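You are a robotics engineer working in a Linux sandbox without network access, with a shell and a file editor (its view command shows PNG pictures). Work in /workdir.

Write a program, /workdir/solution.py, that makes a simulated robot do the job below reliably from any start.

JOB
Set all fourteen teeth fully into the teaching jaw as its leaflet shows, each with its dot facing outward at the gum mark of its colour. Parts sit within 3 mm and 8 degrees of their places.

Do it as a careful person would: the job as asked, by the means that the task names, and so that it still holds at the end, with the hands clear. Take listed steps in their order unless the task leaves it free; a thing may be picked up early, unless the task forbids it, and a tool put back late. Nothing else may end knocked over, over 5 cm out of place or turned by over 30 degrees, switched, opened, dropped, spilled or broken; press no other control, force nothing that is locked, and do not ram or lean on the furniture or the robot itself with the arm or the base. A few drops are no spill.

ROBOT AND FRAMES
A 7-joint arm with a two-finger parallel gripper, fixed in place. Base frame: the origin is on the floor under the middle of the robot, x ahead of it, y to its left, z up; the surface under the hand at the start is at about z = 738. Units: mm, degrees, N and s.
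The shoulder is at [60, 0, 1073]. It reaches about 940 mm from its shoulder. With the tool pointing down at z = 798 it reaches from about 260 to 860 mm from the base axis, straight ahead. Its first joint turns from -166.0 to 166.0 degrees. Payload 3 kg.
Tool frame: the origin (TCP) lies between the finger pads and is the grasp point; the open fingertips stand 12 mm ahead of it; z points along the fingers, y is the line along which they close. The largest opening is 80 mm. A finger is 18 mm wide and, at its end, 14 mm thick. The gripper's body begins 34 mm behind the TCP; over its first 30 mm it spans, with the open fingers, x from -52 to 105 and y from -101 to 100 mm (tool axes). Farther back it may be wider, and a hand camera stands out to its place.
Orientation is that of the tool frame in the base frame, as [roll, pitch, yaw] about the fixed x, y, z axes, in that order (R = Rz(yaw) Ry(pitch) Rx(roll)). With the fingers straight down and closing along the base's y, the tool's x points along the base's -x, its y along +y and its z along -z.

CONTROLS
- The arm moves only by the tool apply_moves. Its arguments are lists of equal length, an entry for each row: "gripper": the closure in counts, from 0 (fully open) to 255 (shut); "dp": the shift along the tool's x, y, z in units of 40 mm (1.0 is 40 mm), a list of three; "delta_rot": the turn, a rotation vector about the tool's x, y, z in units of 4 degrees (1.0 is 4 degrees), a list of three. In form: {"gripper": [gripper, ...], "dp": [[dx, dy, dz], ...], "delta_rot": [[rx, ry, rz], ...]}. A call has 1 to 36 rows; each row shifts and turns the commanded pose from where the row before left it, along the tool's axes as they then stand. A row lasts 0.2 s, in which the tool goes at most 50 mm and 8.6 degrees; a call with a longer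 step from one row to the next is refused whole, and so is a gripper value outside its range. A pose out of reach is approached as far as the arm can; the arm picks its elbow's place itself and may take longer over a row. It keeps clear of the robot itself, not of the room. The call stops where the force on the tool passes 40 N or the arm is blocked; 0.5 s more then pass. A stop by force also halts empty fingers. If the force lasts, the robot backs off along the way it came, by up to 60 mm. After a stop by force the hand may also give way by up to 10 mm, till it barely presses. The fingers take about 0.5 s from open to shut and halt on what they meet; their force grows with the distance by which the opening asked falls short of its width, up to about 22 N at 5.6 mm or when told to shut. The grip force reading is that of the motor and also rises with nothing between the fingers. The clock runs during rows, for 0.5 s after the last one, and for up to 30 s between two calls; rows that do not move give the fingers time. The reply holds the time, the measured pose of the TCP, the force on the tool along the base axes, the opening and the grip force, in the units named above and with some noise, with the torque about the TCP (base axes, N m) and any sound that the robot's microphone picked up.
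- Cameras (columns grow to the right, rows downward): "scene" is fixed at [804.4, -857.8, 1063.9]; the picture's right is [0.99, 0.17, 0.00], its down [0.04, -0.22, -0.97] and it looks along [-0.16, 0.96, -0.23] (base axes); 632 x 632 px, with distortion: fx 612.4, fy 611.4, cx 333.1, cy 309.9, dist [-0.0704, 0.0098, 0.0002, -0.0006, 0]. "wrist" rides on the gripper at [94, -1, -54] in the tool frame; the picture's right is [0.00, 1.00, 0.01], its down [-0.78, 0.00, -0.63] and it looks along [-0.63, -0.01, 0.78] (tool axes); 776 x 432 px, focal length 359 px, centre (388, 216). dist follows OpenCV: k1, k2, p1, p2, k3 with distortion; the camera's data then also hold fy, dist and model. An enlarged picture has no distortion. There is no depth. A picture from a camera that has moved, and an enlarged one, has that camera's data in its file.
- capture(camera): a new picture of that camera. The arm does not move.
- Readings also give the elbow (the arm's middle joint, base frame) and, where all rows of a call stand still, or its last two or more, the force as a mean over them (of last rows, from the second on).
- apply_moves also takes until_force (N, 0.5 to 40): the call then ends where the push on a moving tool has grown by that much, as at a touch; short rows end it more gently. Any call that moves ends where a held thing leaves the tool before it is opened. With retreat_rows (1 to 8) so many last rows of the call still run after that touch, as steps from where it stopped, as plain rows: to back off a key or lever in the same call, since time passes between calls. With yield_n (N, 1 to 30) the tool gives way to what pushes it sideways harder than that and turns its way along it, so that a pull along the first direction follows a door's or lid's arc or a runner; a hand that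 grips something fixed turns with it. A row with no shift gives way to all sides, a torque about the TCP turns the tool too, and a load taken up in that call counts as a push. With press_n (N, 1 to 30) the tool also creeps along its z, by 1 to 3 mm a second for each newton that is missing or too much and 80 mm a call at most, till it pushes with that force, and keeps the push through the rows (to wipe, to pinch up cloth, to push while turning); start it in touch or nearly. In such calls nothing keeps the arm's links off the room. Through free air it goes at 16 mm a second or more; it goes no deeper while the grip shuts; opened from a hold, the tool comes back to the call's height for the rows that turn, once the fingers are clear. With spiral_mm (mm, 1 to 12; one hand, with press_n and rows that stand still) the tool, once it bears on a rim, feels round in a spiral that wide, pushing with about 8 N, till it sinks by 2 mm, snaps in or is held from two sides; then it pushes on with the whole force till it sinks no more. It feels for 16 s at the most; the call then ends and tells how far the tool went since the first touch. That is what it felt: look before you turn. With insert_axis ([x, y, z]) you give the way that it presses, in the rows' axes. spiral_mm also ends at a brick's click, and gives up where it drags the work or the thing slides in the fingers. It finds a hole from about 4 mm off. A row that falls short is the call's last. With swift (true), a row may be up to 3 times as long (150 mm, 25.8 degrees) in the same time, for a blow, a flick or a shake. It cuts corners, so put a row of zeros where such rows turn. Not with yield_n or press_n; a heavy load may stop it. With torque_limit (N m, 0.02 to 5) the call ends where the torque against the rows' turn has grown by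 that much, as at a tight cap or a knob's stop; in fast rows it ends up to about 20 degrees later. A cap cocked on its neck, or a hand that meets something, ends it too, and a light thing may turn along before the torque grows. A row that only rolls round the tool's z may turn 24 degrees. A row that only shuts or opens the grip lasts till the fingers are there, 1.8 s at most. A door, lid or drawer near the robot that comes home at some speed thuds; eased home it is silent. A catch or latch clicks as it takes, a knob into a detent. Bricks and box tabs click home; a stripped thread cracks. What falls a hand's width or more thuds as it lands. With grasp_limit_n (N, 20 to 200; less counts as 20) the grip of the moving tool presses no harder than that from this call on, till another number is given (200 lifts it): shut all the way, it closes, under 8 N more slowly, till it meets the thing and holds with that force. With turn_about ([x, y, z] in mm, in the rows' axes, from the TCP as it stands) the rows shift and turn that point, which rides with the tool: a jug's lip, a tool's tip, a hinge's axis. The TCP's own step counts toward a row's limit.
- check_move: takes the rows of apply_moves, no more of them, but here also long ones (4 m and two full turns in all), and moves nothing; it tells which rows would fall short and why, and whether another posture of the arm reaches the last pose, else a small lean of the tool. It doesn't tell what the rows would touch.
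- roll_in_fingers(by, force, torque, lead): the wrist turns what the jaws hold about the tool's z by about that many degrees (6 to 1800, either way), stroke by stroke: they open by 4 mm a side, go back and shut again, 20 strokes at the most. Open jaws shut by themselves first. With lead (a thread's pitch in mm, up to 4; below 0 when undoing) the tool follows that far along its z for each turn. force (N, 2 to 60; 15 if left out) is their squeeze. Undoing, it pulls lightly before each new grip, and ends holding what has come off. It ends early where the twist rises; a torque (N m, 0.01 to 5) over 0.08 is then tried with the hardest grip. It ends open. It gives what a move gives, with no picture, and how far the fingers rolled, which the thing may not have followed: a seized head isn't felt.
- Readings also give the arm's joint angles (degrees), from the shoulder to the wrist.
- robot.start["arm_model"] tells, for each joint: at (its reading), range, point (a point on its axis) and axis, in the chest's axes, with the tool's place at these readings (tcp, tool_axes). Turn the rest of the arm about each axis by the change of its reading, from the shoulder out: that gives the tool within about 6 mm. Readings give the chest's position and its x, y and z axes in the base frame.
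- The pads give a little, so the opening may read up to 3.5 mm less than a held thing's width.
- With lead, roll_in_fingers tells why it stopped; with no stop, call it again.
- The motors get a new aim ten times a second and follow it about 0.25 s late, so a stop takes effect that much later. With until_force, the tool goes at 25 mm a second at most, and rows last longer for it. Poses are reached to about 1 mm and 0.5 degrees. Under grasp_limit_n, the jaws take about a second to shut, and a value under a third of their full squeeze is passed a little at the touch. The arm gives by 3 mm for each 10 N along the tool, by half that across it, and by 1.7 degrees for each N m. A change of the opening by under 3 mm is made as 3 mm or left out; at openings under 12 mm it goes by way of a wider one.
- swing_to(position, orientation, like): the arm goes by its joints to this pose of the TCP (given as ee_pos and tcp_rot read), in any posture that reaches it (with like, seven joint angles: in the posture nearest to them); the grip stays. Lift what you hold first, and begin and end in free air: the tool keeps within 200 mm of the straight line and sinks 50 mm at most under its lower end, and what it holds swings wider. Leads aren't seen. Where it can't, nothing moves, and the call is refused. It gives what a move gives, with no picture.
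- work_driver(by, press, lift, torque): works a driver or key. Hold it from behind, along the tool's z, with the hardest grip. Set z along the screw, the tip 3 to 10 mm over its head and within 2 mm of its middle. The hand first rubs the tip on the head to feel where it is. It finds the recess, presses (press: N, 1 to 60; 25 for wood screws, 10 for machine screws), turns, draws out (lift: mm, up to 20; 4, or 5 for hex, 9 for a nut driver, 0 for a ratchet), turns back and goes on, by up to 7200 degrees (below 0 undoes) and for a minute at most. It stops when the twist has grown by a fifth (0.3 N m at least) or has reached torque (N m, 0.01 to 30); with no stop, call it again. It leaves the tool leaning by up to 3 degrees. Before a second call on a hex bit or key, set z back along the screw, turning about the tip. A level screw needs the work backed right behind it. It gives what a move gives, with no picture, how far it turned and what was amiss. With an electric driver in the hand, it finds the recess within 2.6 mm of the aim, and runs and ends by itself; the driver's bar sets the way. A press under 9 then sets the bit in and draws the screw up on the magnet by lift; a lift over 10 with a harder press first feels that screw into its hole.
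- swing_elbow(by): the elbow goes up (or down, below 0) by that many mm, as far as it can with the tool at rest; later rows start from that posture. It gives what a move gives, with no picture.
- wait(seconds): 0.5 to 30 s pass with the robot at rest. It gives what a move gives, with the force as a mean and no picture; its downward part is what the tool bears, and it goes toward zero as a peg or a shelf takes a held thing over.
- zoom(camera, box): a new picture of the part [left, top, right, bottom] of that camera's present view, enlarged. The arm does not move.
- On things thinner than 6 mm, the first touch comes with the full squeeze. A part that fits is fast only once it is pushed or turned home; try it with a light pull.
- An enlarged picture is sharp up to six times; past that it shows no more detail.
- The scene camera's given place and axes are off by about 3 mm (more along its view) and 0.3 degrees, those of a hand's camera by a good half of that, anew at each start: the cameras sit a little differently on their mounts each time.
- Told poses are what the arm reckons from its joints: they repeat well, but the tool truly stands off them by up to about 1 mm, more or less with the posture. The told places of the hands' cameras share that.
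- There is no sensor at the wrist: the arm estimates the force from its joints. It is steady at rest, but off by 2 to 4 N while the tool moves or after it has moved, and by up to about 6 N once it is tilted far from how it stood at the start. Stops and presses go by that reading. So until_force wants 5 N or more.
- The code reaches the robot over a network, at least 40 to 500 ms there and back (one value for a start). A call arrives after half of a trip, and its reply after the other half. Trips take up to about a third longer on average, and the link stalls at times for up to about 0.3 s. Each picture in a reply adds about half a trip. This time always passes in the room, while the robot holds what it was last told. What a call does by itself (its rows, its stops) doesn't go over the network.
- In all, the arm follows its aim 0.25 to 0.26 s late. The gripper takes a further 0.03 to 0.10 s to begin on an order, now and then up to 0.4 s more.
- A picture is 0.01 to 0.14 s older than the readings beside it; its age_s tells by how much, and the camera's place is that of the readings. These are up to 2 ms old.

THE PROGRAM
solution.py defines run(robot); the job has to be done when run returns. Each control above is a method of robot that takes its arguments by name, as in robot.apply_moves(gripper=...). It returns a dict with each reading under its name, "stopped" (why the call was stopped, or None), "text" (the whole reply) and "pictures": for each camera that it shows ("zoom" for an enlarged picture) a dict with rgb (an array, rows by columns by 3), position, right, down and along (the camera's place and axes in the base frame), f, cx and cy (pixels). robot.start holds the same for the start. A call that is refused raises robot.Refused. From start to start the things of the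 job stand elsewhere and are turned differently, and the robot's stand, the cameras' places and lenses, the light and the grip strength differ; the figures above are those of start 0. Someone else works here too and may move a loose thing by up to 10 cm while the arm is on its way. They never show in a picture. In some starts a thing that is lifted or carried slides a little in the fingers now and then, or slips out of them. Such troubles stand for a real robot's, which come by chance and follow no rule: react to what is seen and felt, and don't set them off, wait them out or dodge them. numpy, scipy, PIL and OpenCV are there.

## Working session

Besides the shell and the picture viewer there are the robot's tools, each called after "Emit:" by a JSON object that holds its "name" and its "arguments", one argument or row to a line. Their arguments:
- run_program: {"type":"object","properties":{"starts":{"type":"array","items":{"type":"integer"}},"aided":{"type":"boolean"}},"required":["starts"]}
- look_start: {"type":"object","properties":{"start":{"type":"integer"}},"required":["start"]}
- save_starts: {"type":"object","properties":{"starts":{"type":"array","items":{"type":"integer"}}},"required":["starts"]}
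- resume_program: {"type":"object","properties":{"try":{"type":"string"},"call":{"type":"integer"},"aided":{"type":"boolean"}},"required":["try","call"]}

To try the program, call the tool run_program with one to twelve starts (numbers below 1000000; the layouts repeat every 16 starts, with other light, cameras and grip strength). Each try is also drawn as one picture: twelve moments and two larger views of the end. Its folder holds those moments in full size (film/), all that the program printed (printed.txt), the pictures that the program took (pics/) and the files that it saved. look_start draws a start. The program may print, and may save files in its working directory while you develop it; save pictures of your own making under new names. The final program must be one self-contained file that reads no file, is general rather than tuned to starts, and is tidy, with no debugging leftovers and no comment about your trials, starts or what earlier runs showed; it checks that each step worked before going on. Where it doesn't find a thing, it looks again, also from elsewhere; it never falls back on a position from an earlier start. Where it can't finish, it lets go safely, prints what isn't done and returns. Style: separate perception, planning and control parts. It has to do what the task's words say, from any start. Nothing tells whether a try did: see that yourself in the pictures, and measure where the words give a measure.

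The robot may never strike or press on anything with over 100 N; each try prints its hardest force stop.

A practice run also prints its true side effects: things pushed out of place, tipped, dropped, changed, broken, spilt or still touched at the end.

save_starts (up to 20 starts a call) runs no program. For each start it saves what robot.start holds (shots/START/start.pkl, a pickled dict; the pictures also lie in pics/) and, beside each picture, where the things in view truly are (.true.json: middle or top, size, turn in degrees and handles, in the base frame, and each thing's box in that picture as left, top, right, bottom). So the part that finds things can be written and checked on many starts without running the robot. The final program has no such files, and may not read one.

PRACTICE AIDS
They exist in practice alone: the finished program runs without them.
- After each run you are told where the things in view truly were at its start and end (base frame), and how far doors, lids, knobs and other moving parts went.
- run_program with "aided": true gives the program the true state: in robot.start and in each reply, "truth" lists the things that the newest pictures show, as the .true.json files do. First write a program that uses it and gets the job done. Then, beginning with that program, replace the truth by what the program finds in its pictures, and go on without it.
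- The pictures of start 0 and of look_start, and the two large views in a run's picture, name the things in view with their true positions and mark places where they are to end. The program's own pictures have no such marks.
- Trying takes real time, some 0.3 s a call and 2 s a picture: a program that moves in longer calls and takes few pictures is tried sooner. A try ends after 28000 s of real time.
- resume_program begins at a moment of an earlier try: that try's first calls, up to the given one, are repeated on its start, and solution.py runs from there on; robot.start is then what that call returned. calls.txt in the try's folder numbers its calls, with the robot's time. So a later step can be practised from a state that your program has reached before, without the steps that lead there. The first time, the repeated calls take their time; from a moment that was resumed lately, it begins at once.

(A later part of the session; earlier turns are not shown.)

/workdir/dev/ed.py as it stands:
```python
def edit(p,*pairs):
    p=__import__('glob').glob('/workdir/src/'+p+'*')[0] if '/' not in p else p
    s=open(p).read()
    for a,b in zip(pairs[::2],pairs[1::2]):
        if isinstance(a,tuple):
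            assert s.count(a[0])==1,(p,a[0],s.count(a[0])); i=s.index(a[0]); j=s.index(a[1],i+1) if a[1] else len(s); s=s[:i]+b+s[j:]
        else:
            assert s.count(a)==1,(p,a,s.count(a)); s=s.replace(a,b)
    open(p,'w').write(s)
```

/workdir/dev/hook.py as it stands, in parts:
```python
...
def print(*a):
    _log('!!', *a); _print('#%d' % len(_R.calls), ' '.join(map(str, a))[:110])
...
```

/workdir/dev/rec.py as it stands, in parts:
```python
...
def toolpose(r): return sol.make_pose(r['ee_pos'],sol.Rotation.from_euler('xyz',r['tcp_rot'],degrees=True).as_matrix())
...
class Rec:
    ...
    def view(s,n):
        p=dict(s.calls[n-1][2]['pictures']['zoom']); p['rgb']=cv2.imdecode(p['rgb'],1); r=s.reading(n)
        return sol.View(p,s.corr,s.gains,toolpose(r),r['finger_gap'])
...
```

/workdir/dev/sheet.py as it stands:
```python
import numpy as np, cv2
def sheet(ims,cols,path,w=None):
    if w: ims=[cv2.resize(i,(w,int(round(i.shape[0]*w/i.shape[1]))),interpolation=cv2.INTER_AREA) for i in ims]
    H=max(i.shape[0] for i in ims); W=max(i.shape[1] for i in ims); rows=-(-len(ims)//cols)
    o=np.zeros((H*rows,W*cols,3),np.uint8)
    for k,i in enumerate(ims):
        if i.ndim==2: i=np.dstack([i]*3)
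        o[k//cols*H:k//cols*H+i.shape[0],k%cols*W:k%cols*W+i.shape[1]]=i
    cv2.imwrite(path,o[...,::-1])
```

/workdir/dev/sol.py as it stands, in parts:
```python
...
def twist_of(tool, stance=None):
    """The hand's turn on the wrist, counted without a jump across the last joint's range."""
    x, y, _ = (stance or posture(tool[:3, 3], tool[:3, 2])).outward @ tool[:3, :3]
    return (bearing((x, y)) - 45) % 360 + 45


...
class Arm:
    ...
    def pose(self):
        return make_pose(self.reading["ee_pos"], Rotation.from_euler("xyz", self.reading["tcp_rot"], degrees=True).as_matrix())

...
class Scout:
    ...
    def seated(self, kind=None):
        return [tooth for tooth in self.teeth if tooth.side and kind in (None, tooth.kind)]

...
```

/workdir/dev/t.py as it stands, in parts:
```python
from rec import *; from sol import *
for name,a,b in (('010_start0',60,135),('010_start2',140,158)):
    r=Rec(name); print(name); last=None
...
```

```bash
cd /workdir
R=runs/010_start0; grep -v -E "slide True|find_teeth" $R/log.txt | sed -n '4,24p' | cut -c1-230; grep " check " $R/log.txt | sed 's/[0-9.]\+/N/g' | sed 's/.*(row/(row/' | cut -c1-140 | sort | uniq -c | sort -rn | head -4; echo; grep " check " runs/010_start13/log.txt | head -3 | cut -c1-230;  grep -c " check " runs/010_start{2,7,10,15}/log.txt
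```

```text
#64 locate n2 s1.85 c0.84 d+1.0 lead 0.43 [748.7 82.6 761.5] t0 y-167 ERR[-0.3 1.6 0.5] t0 y+1
#65 swing_elbow {'by': 200} stopped: None [683.9 121.0 851.2] F [0.4 -1.4 -0.2] gap 80.0 {'out of reach, approached as far as the arm can': 'row 1'}
#67 _plan small incisor h28 phi90 pitch-6 w16.4 open+14 -> 1 tilt0 toolpitch-6
#69 still_there True [0.0 -0.0] s1.67 c0.84 d+0.0 [749.2 81.7 760.6] t0 y-167 ERR[0.2 0.7 -0.4] t0 y+1
#75 fit_held s1.25 c0.57 d+0.0 foot[-0.4 0.1 -0.4] mid[-0.3 0.1 -0.4] rot[0.0 -0.1 -0.0] gap 15.2 [469.3 188.4 830.0] t0 y-121 ERR[-0.7 -0.6 0.0] t1 y+5
#76 jaw_in [0.02 -0.17 -0.00]
#82 fit_seated s1.00 c0.46 d+0.0 foot[-0.0 -0.1 -0.1] mid[0.0 -0.1 -0.1] rot[-0.1 0.0 -0.2] [469.6 188.7 777.8] t0 y-122 ERR[-0.4 0.7 -0.2] t0 y+3
#88 locate n2 s1.51 c0.75 d+0.0 lead 0.29 [288.4 320.4 744.6] t85 y-80 ERR[-0.6 0.4 -0.4] t86 y-1
#89 swing_elbow {'by': 200} stopped: None [317.6 397.1 833.7] F [-0.4 1.0 0.2] gap 79.6 {'out of reach, approached as far as the arm can': 'row 1'}
#91 _plan small incisor h23 phi10 pitch+10 w45.5 open+14 -> [327 238] tilt85 toolpitch+10
#93 still_there True [0.0 0.1] s1.72 c0.89 d+0.0 [288.4 320.5 744.6] t86 y-74 ERR[-0.6 0.5 -0.4] t86 y+5
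#99 fit_held s1.73 c0.78 d+1.0 foot[-0.3 0.1 -0.4] mid[-0.3 0.1 -0.5] rot[0.2 -0.0 0.0] gap 44.0 [349.1 240.7 764.1] t85 y-59 ERR[0.1 -0.3 0.1] t86 y-2
#109 locate n2 s1.56 c0.79 d+0.0 lead 0.27 [349.8 241.5 744.9] t86 y-59 ERR[-0.2 0.5 -0.1] t86 y-0
#111 _plan small incisor h28 phi80 pitch-10 w16.5 open+14 -> [678 115] tilt85 toolpitch-10
#113 still_there True [-0.2 -0.1] s1.73 c0.84 d+0.0 [349.7 241.5 744.8] t85 y-60 ERR[-0.3 0.5 -0.2] t86 y-1
#119 fit_held s1.56 c0.78 d+0.0 foot[-0.1 0.4 -0.1] mid[-0.1 0.4 0.0] rot[0.2 0.2 0.2] gap 14.5 [684.2 92.5 764.8] t86 y-141 ERR[0.2 0.5 -0.2] t86 y-1
#129 locate n2 s1.69 c0.72 d+1.0 lead 0.28 [684.4 93.4 744.8] t86 y-140 ERR[-0.6 0.4 -0.2] t86 y-1
#130 swing_elbow {'by': 200} stopped: None [624.7 95.7 833.7] F [-0.1 -0.6 -1.1] gap 79.8 {'out of reach, approached as far as the arm can': 'row 1'}
#132 _plan small incisor h33 phi83 pitch-20 w16.5 open+37 -> [350 241] tilt0 toolpitch+65
#134 still_there True [-0.0 0.0] s1.51 c0.60 d+1.0 [684.4 93.5 744.8] t86 y-143 ERR[-0.6 0.5 -0.2] t86 y-4
#138 check would fall short: row 17, 18 (row 17: joint 3, 5 at its end (1 is at the shoulder); short by 9.0 mm and 8.0 degrees; another posture of the arm reaches the last pose)
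   6584 (row N: joint N, N at its end (N is at the shoulder); short by N mm and N degrees; another posture of the arm reaches the last pose)
   1029 (row N: joint N, N, N at its end (N is at the shoulder); short by N mm and N degrees; another posture of the arm reaches the last pose)
    826 (row N: joint N, N at its end (N is at the shoulder); short by N mm and N degrees; another posture of the arm reaches 
    502 (row N: joint N, N at its end (N is at the shoulder); short by N mm and N degrees; another posture of the arm reaches the

#410 check would fall short: row 18 (row 18: joint 5 at its end (1 is at the shoulder); short by 17.0 mm and 0.0 degrees; no clear posture reaches the last pose from here; it does with the tool turned by [3.0, 7
#411 check would fall short: row 18 (row 18: joint 5 at its end (1 is at the shoulder); short by 17.0 mm and 0.0 degrees; no clear posture reaches the last pose from here; it does with the tool turned by [3.0, 7
#446 check would fall short: row 5, 6, 7, 8, 9, 10, 11, 12, 13, 14, 15, 16 (row 5: joint 6 at its end (1 is at the shoulder); short by 8.0 mm and 2.0 degrees; another posture of the arm reaches the last pose)
runs/010_start2/log.txt:0
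runs/010_start7/log.txt:0
runs/010_start10/log.txt:2
runs/010_start15/log.txt:6
```

```bash
cd /workdir && cat > dev/lg.sh <<'E'
#!/bin/bash
# lg.sh run from to [width]
awk -F'[# ]' -v a=$2 -v b=$3 '/^#/{n=$2} n>=a&&n<=b' $(ls -d /workdir/runs/*$1 | tail -1)/log.txt | grep -v -E "slide True|find_teeth [a-z ]+$" | sed 's/; the commanded pose[^[]*/ /' | cut -c1-${4:-190}
E
chmod +x dev/lg.sh; dev/lg.sh 010_start2 125 160 260 | grep -v find_teeth; cat > dev/t.py <<'E'
from rec import *; from sol import *
for name,a,b in (('010_start0',60,135),('010_start2',140,158)):
    r=Rec(name); print(name); last=None
    for i,c in enumerate(r.calls[:b]):
        if i>=a and isinstance(c[2],dict) and 'ee_pos' in c[2]:
            q=np.array(c[2]['joint angles']); t=toolpose(c[2])
            if last is None or abs(q-last).max()>15: print(i+1,c[0][:5],t[:3,3].round(),t[:3,2].round(2),'tw%.0f'%twist_of(t),q.round()); last=q
E
python dev/t.py
```

```text
#129 locate n2 s1.74 c0.86 d+1.0 lead 0.35 [549.7 587.5 770.0] t0 y135 ERR[-0.3 0.5 0.0] t0 y-1
#131 _plan large incisor h31 phi90 pitch+24 w18.8 open+14 -> -1 tilt0 toolpitch+24
#134 still_there True [0.0 0.1] s1.61 c0.79 d+0.0 [549.8 587.5 770.0] t0 y136 ERR[-0.2 0.5 -0.0] t0 y-0
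#140 fit_held s1.24 c0.62 d+0.0 foot[-0.2 -0.0 -0.0] mid[-0.1 0.1 0.0] rot[0.4 -0.3 -0.0] gap 16.9 [260.4 412.7 841.8] t1 y-40 ERR[-0.6 -0.3 -0.2] t0 y-0
#141 jaw_in [-0.27 -0.02 -0.12]
#147 fit_seated s1.33 c0.69 d+0.0 foot[0.0 0.2 0.7] mid[-0.0 -0.1 0.7] rot[0.7 -0.0 0.3] [259.9 414.2 788.5] t1 y-41 ERR[-0.1 0.2 0.5] t0 y-1
#153 locate n2 s1.67 c0.90 d+0.0 lead 0.40 [-39.7 451.9 754.1] t86 y6 ERR[-0.7 -0.1 -0.9] t88 y-1
#155 _plan large incisor h28 phi39 pitch-25 w18.7 open+22 -> [663 363] tilt0 toolpitch+61
#156 apply_moves {} stopped: stopped in row 28: the force on the tool passed its limit at 67 N (the readings are from after the stop) [-38.5 444.6 799.0] F [-0.5 -2.0 0.2] gap 79.9 {'stops so far': '1, the hardest at 67 N', 'stopped in row 28': 'the force on t
!! large incisor: the arm stopped in row 28: the force on the tool passed its limit at 67 N (the readings are from after the stop) 
#157 apply_moves {} stopped: None [-38.3 444.8 799.2] F [0.0 -2.1 0.5] gap 79.9 {'stops so far': '1, the hardest at 67 N'}
#158 apply_moves {} stopped: None [-38.8 444.8 847.8] F [-0.4 -0.7 -0.9] gap 79.9 {'stops so far': '1, the hardest at 67 N'}
#160 apply_moves {} stopped: None [278.8 346.3 923.9] F [-1.2 -1.5 -0.8] gap 79.9 {'stops so far': '1, the hardest at 67 N'}
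010_start0
63 apply [684. 121. 851.] [ 0.  0. -1.] tw84 [-115.  -58.  116.  104.   62.   61.   62.]
65 swing [684. 121. 851.] [ 0.  0. -1.] tw84 [-141.  -36.  150.  107.   26.   43.   80.]
68 apply [748.  83. 810.] [ 0.1  0.  -1. ] tw187 [-137.  -54.  137.   94.   50.   46.  -35.]
74 apply [469. 188. 838.] [ 0.1  0.1 -1. ] tw219 [-100.  -17.  131.  147.   46.   22.  -69.]
79 apply [469. 188. 786.] [ 0.1  0.1 -1. ] tw220 [-110.  -27.  143.  142.   62.   21.  -82.]
84 apply [231. 334. 832.] [ 0. -0. -1.] tw106 [-32. -21. 106. 157.  50.  26.  38.]
87 apply [318. 397. 834.] [-0.  0. -1.] tw69 [-52. -38. 114. 138.  59.  41.  71.]
89 swing [318. 397. 834.] [-0.  0. -1.] tw69 [-97. -15. 156. 142.  16.  24. 100.]
92 apply [287. 317. 781.] [-0.  -0.2 -1. ] tw197 [-86. -20. 147. 150.  21.  24. -35.]
98 apply [350. 237. 774.] [ 0.  -0.2 -1. ] tw225 [-96. -21. 145. 155.  18.  16. -64.]
105 apply [290. 234. 834.] [ 0. -0. -1.] tw144 [-20.  -8.  73. 168.  27.  16.  17.]
108 apply [351. 322. 834.] [ 0. -0. -1.] tw97 [-68. -20. 122. 148.  40.  27.  55.]
112 apply [356. 242. 781.] [ 0.2  0.  -1. ] tw134 [-109.  -20.  165.  155.   63.   -2.  -13.]
115 apply [354. 242. 755.] [ 0.2  0.  -1. ] tw130 [-106.  -28.  164.  148.   90.   -1.  -36.]
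118 apply [685.  88. 775.] [ 0.1 -0.2 -1. ] tw89 [-120.  -62.  125.  104.   56.   46.   54.]
128 apply [625.  96. 834.] [-0.  0. -1.] tw170 [-120.  -40.  130.  119.   46.   43.  -20.]
130 swing [625.  96. 834.] [-0.  0. -1.] tw170 [-139.  -30.  149.  121.   26.   36.   -8.]
133 apply [687.  83. 781.] [ 0.1  0.3 -0.9] tw270 [-137.  -50.  137.  106.   74.   51. -120.]
010_start2
142 apply [260. 415. 850.] [ 0.3 -0.3 -0.9] tw233 [ 43.  15.  26. 136. -41.  47. -36.]
149 apply [-52. 520. 846.] [-0. -0. -1.] tw358 [  44.   36.   57.  128.  -47.   41. -146.]
152 apply [ 19. 487. 845.] [ 0. -0. -1.] tw295 [ 43.  22.  49. 138. -33.  32. -91.]
156 apply [-38. 445. 799.] [ 0.1  0.4 -0.9] tw133 [  64.   23.   31.  141. -115.   16.  119.]
```

```bash
cd /workdir && wc -l src/*.py && ls runs | tail -20 && cat build.sh
```

```text
  117 src/p0_geometry.py
  160 src/p1_shapes.py
  113 src/p2_view.py
  146 src/p3_jaw.py
  243 src/p4_toothfit.py
  155 src/p5_table.py
  104 src/p6_world.py
  232 src/p7_room.py
  153 src/p8_plan.py
  434 src/p9_control.py
 1857 total
002_start0
003_start0
005_start1
006_start0
006_start10
006_start3
007_start11
007_start15
007_start2
007_start6
007_start7
008_start0
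009_start4
010_start0
010_start10
010_start13
010_start15
010_start2
010_start7
#!/bin/bash
cd /workdir; cat src/p*.py > dev/sol.py; cat dev/sol.py dev/hook.py > dev/solh.py
[ "$1" = dev ] && cp dev/solh.py solution.py
[ "$1" = final ] && cp dev/sol.py solution.py
python -c "import sys; sys.path.insert(0,'/workdir/dev'); import solh"
```

```bash
cd /workdir && cat src/p0*.py src/p1*.py src/p2*.py
```

```text
"""Sets the fourteen teeth into the teaching jaw, in the order of its leaflet.

Shapes      what the teeth, the jaw and the hand look like
Perception  finds the jaw, the leaflet stands, the racks and each tooth's pose in the pictures
Planning    reach, clearance, and the choice of grasps, regrasps and viewpoints
Control     moves the arm, picks, inserts, checks each step and recovers

Lengths are in mm, angles in degrees, poses are 4x4 matrices in the base frame.
"""
import heapq
import itertools
from collections import namedtuple
from functools import cached_property

import cv2
import numpy as np
from scipy import ndimage
from scipy.optimize import least_squares
from scipy.spatial import cKDTree
from scipy.spatial.transform import Rotation

# =============================================================================================
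# Geometry
# =============================================================================================

UP = np.array([0.0, 0.0, 1.0])


def make_pose(position=(0, 0, 0), axes=np.eye(3)):
    pose = np.eye(4)
    pose[:3, :3], pose[:3, 3] = axes, position
    return pose


def inverse(pose):
    return make_pose(-pose[:3, 3] @ pose[:3, :3], pose[:3, :3].T)


def apply(pose, points):
    return np.asarray(points, float) @ pose[:3, :3].T + pose[:3, 3]


def shifted(pose, by):
    return make_pose(pose[:3, 3] + by, pose[:3, :3])


def turn(vector):
    """The rotation matrix of a rotation vector in degrees."""
    return cv2.Rodrigues(np.radians(np.asarray(vector, float)))[0]


def turn_vector(axes):
    return Rotation.from_matrix(axes).as_rotvec(degrees=True)


def turned(pose, axes, pivot):
    return make_pose(pivot + axes @ (pose[:3, 3] - pivot), axes @ pose[:3, :3])


def even_steps(start, goal, shift, angle):
    """Poses that lead straight from a start to a goal, in steps no longer than given."""
    way, swing = goal[:3, 3] - start[:3, 3], turn_vector(start[:3, :3].T @ goal[:3, :3])
    count = int(np.ceil(max(length(way) / shift, length(swing) / angle, 1)))
    return [make_pose(start[:3, 3] + t * way, start[:3, :3] @ turn(t * swing)) for t in np.arange(1, count + 1) / count]


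def length(vector):
    return np.linalg.norm(vector, axis=-1)


def unit(vector):
    return vector / np.maximum(length(vector), 1e-9)[..., None]


def angle_between(a, b):
    return np.degrees(np.arctan2(length(np.cross(a, b)), np.dot(a, b)))


def least_turn(a, b):
    """The least rotation that takes direction a to direction b."""
    axis = np.cross(a, b)
    if length(axis) < 1e-9:
        axis = np.cross(a, [0.8, 0.6, 0.0])
    return turn(unit(axis) * angle_between(a, b))


def bearing(vector):
    return np.degrees(np.arctan2(vector[1], vector[0]))


def towards(angle):
    return np.array([np.cos(np.radians(angle)), np.sin(np.radians(angle)), 0.0])


def wrap(angle):
    return (angle + 180.0) % 360.0 - 180.0


def tilt_of(pose):
    return angle_between(pose[:3, 2], UP)


def ramp(value, zero, one):
    return np.clip((value - zero) / (one - zero), 0.0, 1.0)


def corners(low, high):
    return np.array(list(itertools.product(*zip(low, high))), float)


def nearest_to_rays(origins, directions):
    """The point nearest to some rays, and its distance from each."""
    across = np.eye(3) - directions[:, :, None] * directions[:, None, :]
    point = np.linalg.solve(across.sum(0) + 1e-9 * np.eye(3), np.einsum("nij,nj->i", across, origins))
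    return point, length(np.einsum("nij,nj->ni", across, point - origins))


# =============================================================================================
# Shapes (at scale 1; the scale of the set is measured at each start)
# =============================================================================================

# A tooth's frame: the origin is in the middle of the root's foot, z runs up to the crown and
# the dot faces -y. The jaw's frame lies in the top of the gum, with the incisors toward -y.
#   socket  x, y and turn of the socket on the +x side, and the distance of its gum mark
#   root    half widths on the outer and inner side, and half depth
#   rings   height, half width and half depth of the collar's foot and of the crown's sections
#   top     squareness of the sections, lean of the tip along y, and three cusp amplitudes
#   dot     height, radius and distance of its face from the axis
Kind = namedtuple("Kind", "name hue socket root rings top dot")

# In the order of the leaflet's steps. Black has no hue.
KINDS = (
    Kind("small incisor", 2, (8.54, -64.65, 12.7, 10.85), (4.28, 3.33, 4.88),
         ((14.9, 5.9, 7.2), (19.7, 6.1, 7.4), (24.5, 6.6, 8.2), (31.1, 7.3, 7.9),
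          (36.9, 7.5, 5.5), (43.8, 7.3, 2.1), (44.6, 6.2, 1.1)),
         (2.5, -0.1, 0.4, 0.1, 0.1), (27.2, 2.9, 8.3)),
    Kind("large incisor", 30, (24.96, -57.22, 34.7, 11.37), (4.93, 3.76, 5.20),
         ((15.0, 6.7, 7.7), (19.7, 6.8, 8.0), (24.3, 7.5, 8.8), (31.5, 8.1, 8.6),
          (37.0, 8.5, 6.3), (44.6, 8.3, 2.4), (45.5, 7.5, 1.8)),
         (2.4, -0.2, 0.3, 0.2, 0.1), (27.7, 2.9, 8.9)),
    Kind("canine", 52, (39.65, -43.43, 50.6, 13.17), (5.77, 4.30, 6.33),
         ((15.0, 7.7, 9.3), (19.8, 7.7, 9.6), (24.5, 8.4, 10.6), (32.2, 9.3, 10.4),
          (38.9, 9.5, 8.1), (45.3, 6.1, 4.1), (49.0, 1.5, 1.8)),
         (2.5, -0.4, 0.6, 0.3, -0.1), (28.8, 2.8, 10.7)),
    Kind("small premolar", 139, (51.47, -25.7, 61.3, 13.45), (5.74, 4.27, 6.47),
         ((14.7, 7.6, 9.5), (19.9, 7.8, 9.9), (24.4, 8.7, 10.8), (31.2, 9.5, 10.8),
          (36.2, 9.6, 10.3), (39.0, 8.5, 9.4), (41.5, 5.6, 7.3)),
         (2.5, 0.1, -0.8, -1.2, -0.2), (26.7, 2.8, 10.9)),
    Kind("large premolar", 213, (60.74, -5.44, 69.1, 14.63), (6.39, 4.72, 7.17),
         ((14.6, 8.4, 10.6), (19.7, 8.5, 11.0), (24.1, 9.7, 12.1), (31.2, 10.5, 12.0),
          (35.8, 10.4, 11.4), (38.4, 8.7, 10.1), (41.0, 5.9, 7.4)),
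         (2.4, -0.1, -0.4, -0.8, -0.2), (26.4, 2.8, 12.1)),
    Kind("large molar", 272, (69.09, 21.72, 76.7, 17.26), (9.79, 6.95, 8.93),
         ((14.8, 12.3, 13.2), (19.7, 12.6, 13.3), (23.1, 14.1, 14.7), (31.1, 15.8, 14.8),
          (35.7, 14.6, 13.9), (37.8, 12.4, 12.2), (38.7, 10.0, 9.0)),
         (2.7, -0.1, 0.0, 1.3, -1.7), (25.9, 2.8, 14.8)),
    Kind("small molar", None, (74.65, 53.59, 83.5, 16.48), (8.92, 6.34, 8.38),
         ((15.1, 11.3, 12.4), (19.6, 11.5, 12.5), (22.8, 12.9, 13.9), (28.9, 14.3, 13.9),
          (33.3, 14.5, 13.4), (35.9, 12.8, 12.1), (37.4, 9.0, 8.5)),
         (2.7, 0.0, 0.1, 0.3, -1.4), (25.7, 2.8, 14.1)),
)
PAINT, IVORY = 1, 2
ROOT_CHAMFER, ROOT_CORNER = 1.0, 1.55
GUM_HEIGHT, GUM_RIM, GUM_END = 31.0, 3.6, 21.0
PLATE_HALF, PLATE_HEIGHT = (110.0, 99.0), 9.5
PLATE_MIDDLE = (0.0, 50.0, PLATE_HEIGHT - GUM_HEIGHT)
MARK_HALF = (4.55, 2.5)
SOCKET_DEPTH = 14.8
RACK_HEIGHT, RACK_PLATE = 17.0, 5.7

Part = namedtuple("Part", "points label")


class ToothShape:
    """A tooth as four convex parts: root, collar, crown and dot."""

    def __init__(self, kind, scale):
        self.kind, self.scale = kind, scale
        rings = self._rings()
        self.root = Part(self._root() * scale, PAINT)
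        self.collar = Part(np.vstack(rings[:2]) * scale, PAINT)
        self.crown = Part(np.vstack(rings[1:]) * scale, IVORY)
        self.dot = Part(self._dot() * scale, PAINT)
        self.root_length = kind.rings[0][0] * scale
        self.neck = kind.rings[1][0] * scale
        self.points = np.vstack([self.root.points, self.collar.points, self.crown.points])
        self.height = self.points[:, 2].max()
        self.radius = length(self.points[:, :2]).max()
        self.middle = UP * self.height / 2

    def _root(self):
        levels = ((0.0, -ROOT_CHAMFER), (ROOT_CHAMFER, 0.0), (self.kind.rings[0][0], 0.0))
        return np.vstack([root_outline(self.kind, grown) + UP * z for z, grown in levels])

    def _rings(self):
        squareness, lean, one, two, four = self.kind.top
        t = np.linspace(0, 2 * np.pi, 32, endpoint=False)
        r = (np.abs(np.cos(t)) ** squareness + np.abs(np.sin(t)) ** squareness) ** (-1 / squareness)
        cusps = one * np.sin(t) + two * np.cos(2 * t) + four * np.cos(4 * t)
        neck, tip = self.kind.rings[1][0], self.kind.rings[-1][0]
        rings = []
        for z, a, b in self.kind.rings:
            rise = ramp(z, neck, tip)
            rings.append(np.c_[a * r * np.cos(t), b * r * np.sin(t) + lean * rise ** 2, z + cusps * rise ** 3])
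        return rings

    def _dot(self):
        z, radius, front = self.kind.dot
        t = np.linspace(0, 2 * np.pi, 16, endpoint=False)
        face = np.c_[radius * np.cos(t), np.full(16, -front), z + radius * np.sin(t)]
        return np.vstack([face, face + [0, 0.7, 0]])

    def without_root(self):
        shape = ToothShape(self.kind, self.scale)
        shape.root = None
        return shape

    def back_to_front(self, eye):
        """The parts in the order in which they cover each other for an eye in the tooth's frame."""
        crown = [self.crown, self.dot] if eye[1] < 0 else [self.dot, self.crown]
        base = [part for part in (self.root, self.collar) if part]
        return base + crown if eye[2] > self.neck else crown + base[::-1]


def root_outline(kind, grown=0.0):
    """The rounded trapezoid of a root's section, grown by a margin."""
    outer, inner, depth = np.array(kind.root) - ROOT_CORNER
    slant = np.degrees(np.arctan2(outer - inner, 2 * depth))
    half = [np.array([x, y, 0]) + (ROOT_CORNER + grown) * towards(angle)
            for x, y, first, last in ((outer, -depth, -90, slant), (inner, depth, slant, 90))
            for angle in np.linspace(first, last, 4)]
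    return np.vstack([half, np.array(half)[::-1] * [-1, 1, 1]])


def finger_boxes(gap):
    """Both fingers as boxes (low, high) in the tool frame."""
    boxes = []
    for x, y0, y1, z0, z1 in ((9, 0, 14.5, -6, 12), (9.5, 6, 20.5, -15, -6), (10.5, 11, 26.5, -34, -15)):
        boxes.append(((-x, gap / 2 + y0, z0), (x, gap / 2 + y1, z1)))
        boxes.append(((-x, -gap / 2 - y1, z0), (x, -gap / 2 - y0, z1)))
    return boxes


def socket_pose(kind, side):
    """A socket's mouth in the jaw's frame at scale 1, with the axes of its tooth; side is 1 or -1."""
    x, y, angle, _ = kind.socket
    return make_pose((side * x, y, 0), turn(UP * side * angle))


ARCH = [(kind, -1) for kind in KINDS[::-1]] + [(kind, 1) for kind in KINDS]
MARKS = np.array([apply(socket_pose(kind, side), (0, -kind.socket[3], 0)) for kind, side in ARCH])


def gum_sections():
    """The outer and inner edge points of the gum's top, from one end of the arch to the other."""
    stations = [(ARCH[0], -GUM_END)] + [(place, 0) for place in ARCH] + [(ARCH[-1], GUM_END)]
    return np.array([apply(socket_pose(kind, side), [(x, way * (kind.socket[3] + GUM_RIM), 0) for way in (-1, 1)])
                     for (kind, side), x in stations])


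class Jaw(namedtuple("Jaw", "pose scale")):
    def place(self, points):
        return apply(self.pose, np.asarray(points) * self.scale)

    def socket(self, kind, side):
        local = socket_pose(kind, side)
        return self.pose @ make_pose(local[:3, 3] * self.scale, local[:3, :3])

    def seat(self, kind, side):
        """The pose of a tooth that is fully home."""
        return shifted(self.socket(kind, side), -UP * SOCKET_DEPTH * self.scale)

    @property
    def table(self):
        return self.pose[2, 3] - GUM_HEIGHT * self.scale


# =============================================================================================
# Perception: pictures and colours
# =============================================================================================


def camera_pose(picture):
    axes = np.stack([picture["right"], picture["down"], picture["along"]], 1)
    return make_pose(picture["position"], Rotation.from_matrix(axes).as_matrix())


def sample(image, pixels, outside=0.0):
    """Bilinear samples of an image at a two-dimensional array of pixel places."""
    pixels = np.clip(pixels, -1e4, 1e4).astype(np.float32)
    return cv2.remap(image, pixels[..., 0], pixels[..., 1], cv2.INTER_LINEAR,
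                     borderMode=cv2.BORDER_CONSTANT, borderValue=(outside,) * 4)


def fill_hull(image, pixels, value):
    hull = cv2.convexHull(np.round(np.clip(pixels, -2e4, 2e4) * 8).astype(np.int32))
    cv2.fillConvexPoly(image, hull, value, shift=3)


def blobs(mask, least_area):
    """The middles and areas of a mask's connected pieces."""
    _, _, stats, middles = cv2.connectedComponentsWithStats(mask.astype(np.uint8))
    return [(middle, area) for middle, area in zip(middles[1:], stats[1:, 4]) if area >= least_area]


class View:
    """One picture with its camera, and maps of how much each pixel looks like each material."""

    def __init__(self, picture, correction=np.eye(4), gains=np.ones(3), tool=None, gap=80.0):
        self.picture, self.gains, self.tool, self.gap = picture, gains, tool, gap
        self.pose = camera_pose(picture) @ correction
        self.eye = self.pose[:3, 3]
        self.f = picture["f"]
        self.centre = np.array([picture["cx"], picture["cy"]]) - 0.5
        self.size = np.array(picture["rgb"].shape[1::-1])
        self._paints = {}

    def depth(self, points):
        return (points - self.eye) @ self.pose[:3, 2]

    def project(self, points):
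        local = (points - self.eye) @ self.pose[:3, :3]
        return self.centre + self.f * local[..., :2] / np.maximum(local[..., 2:], 1e-3)

    def ray(self, pixels):
        local = (np.asarray(pixels, float) - self.centre) / self.f
        return unit(local @ self.pose[:3, :2].T + self.pose[:3, 2])

    def on_level(self, pixels, z):
        ray = self.ray(pixels)
        return self.eye + ray * (z - self.eye[2]) / np.minimum(ray[..., 2:], -1e-3)

    def pixels_per_mm(self, point):
        return self.f / max(self.depth(point), 1.0)

    def shows(self, point, margin=0.0):
        """Whether a point lies that many mm inside the picture, and not behind a finger."""
        pixel, edge = self.project(point), margin * self.pixels_per_mm(point)
        if self.depth(point) < 20 or (pixel < edge).any() or (pixel > self.size - 1 - edge).any():
            return False
        return not self.fingers[int(pixel[1]), int(pixel[0])]

    @cached_property
    def fingers(self):
        return self.fingers_at(self.gap)

    def fingers_at(self, gap):
        mask = np.zeros(self.size[::-1], np.uint8)
        if self.tool is not None:
            for low, high in finger_boxes(gap):
                box = corners(np.subtract(low, (1.5, 0.6, 1.5)), np.add(high, (1.5, 0.6, 1.5)))
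                fill_hull(mask, self.project(apply(self.tool, box)), 1)
        return mask

    @cached_property
    def rgb(self):
        return cv2.GaussianBlur((self.picture["rgb"] * self.gains).astype(np.float32), (0, 0), 0.7)

    @cached_property
    def hsv(self):
        hue, saturation, value = cv2.split(cv2.cvtColor(self.rgb, cv2.COLOR_RGB2HSV))
        return hue, saturation * value / (value + 8), value

    @cached_property
    def ivory(self):
        red, green, blue = cv2.split(self.rgb)
        _, saturation, value = self.hsv
        warmth = 1.5 * (2 * red - green - blue) / (red + green + blue + 1)
        return (ramp(warmth, 0.0, 0.04) * ramp(saturation, 0.45, 0.33)
                * ramp((red - green) / (red + 1), 0.2, 0.12) * ramp(value, 45, 70))

    @cached_property
    def pink(self):
        hue, saturation, value = self.hsv
        return (ramp(np.abs(wrap(hue + 5)), 32, 24) * ramp(saturation, 0.14, 0.22)
                * ramp(saturation, 0.68, 0.58) * ramp(value, 70, 100))

    def paint(self, kind):
        if kind.name not in self._paints:
            hue, saturation, value = self.hsv
            if kind.hue is None:
                match = ramp(value, 42, 24) * ramp(saturation * value, 24, 16)
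            else:
                width = 9 if kind.hue < 90 else 20
                match = (ramp(np.abs(wrap(hue - kind.hue)), width + 5, width)
                         * ramp(saturation, 0.42, 0.6) * ramp(value, 16, 30))
            self._paints[kind.name] = match
        return self._paints[kind.name]
```

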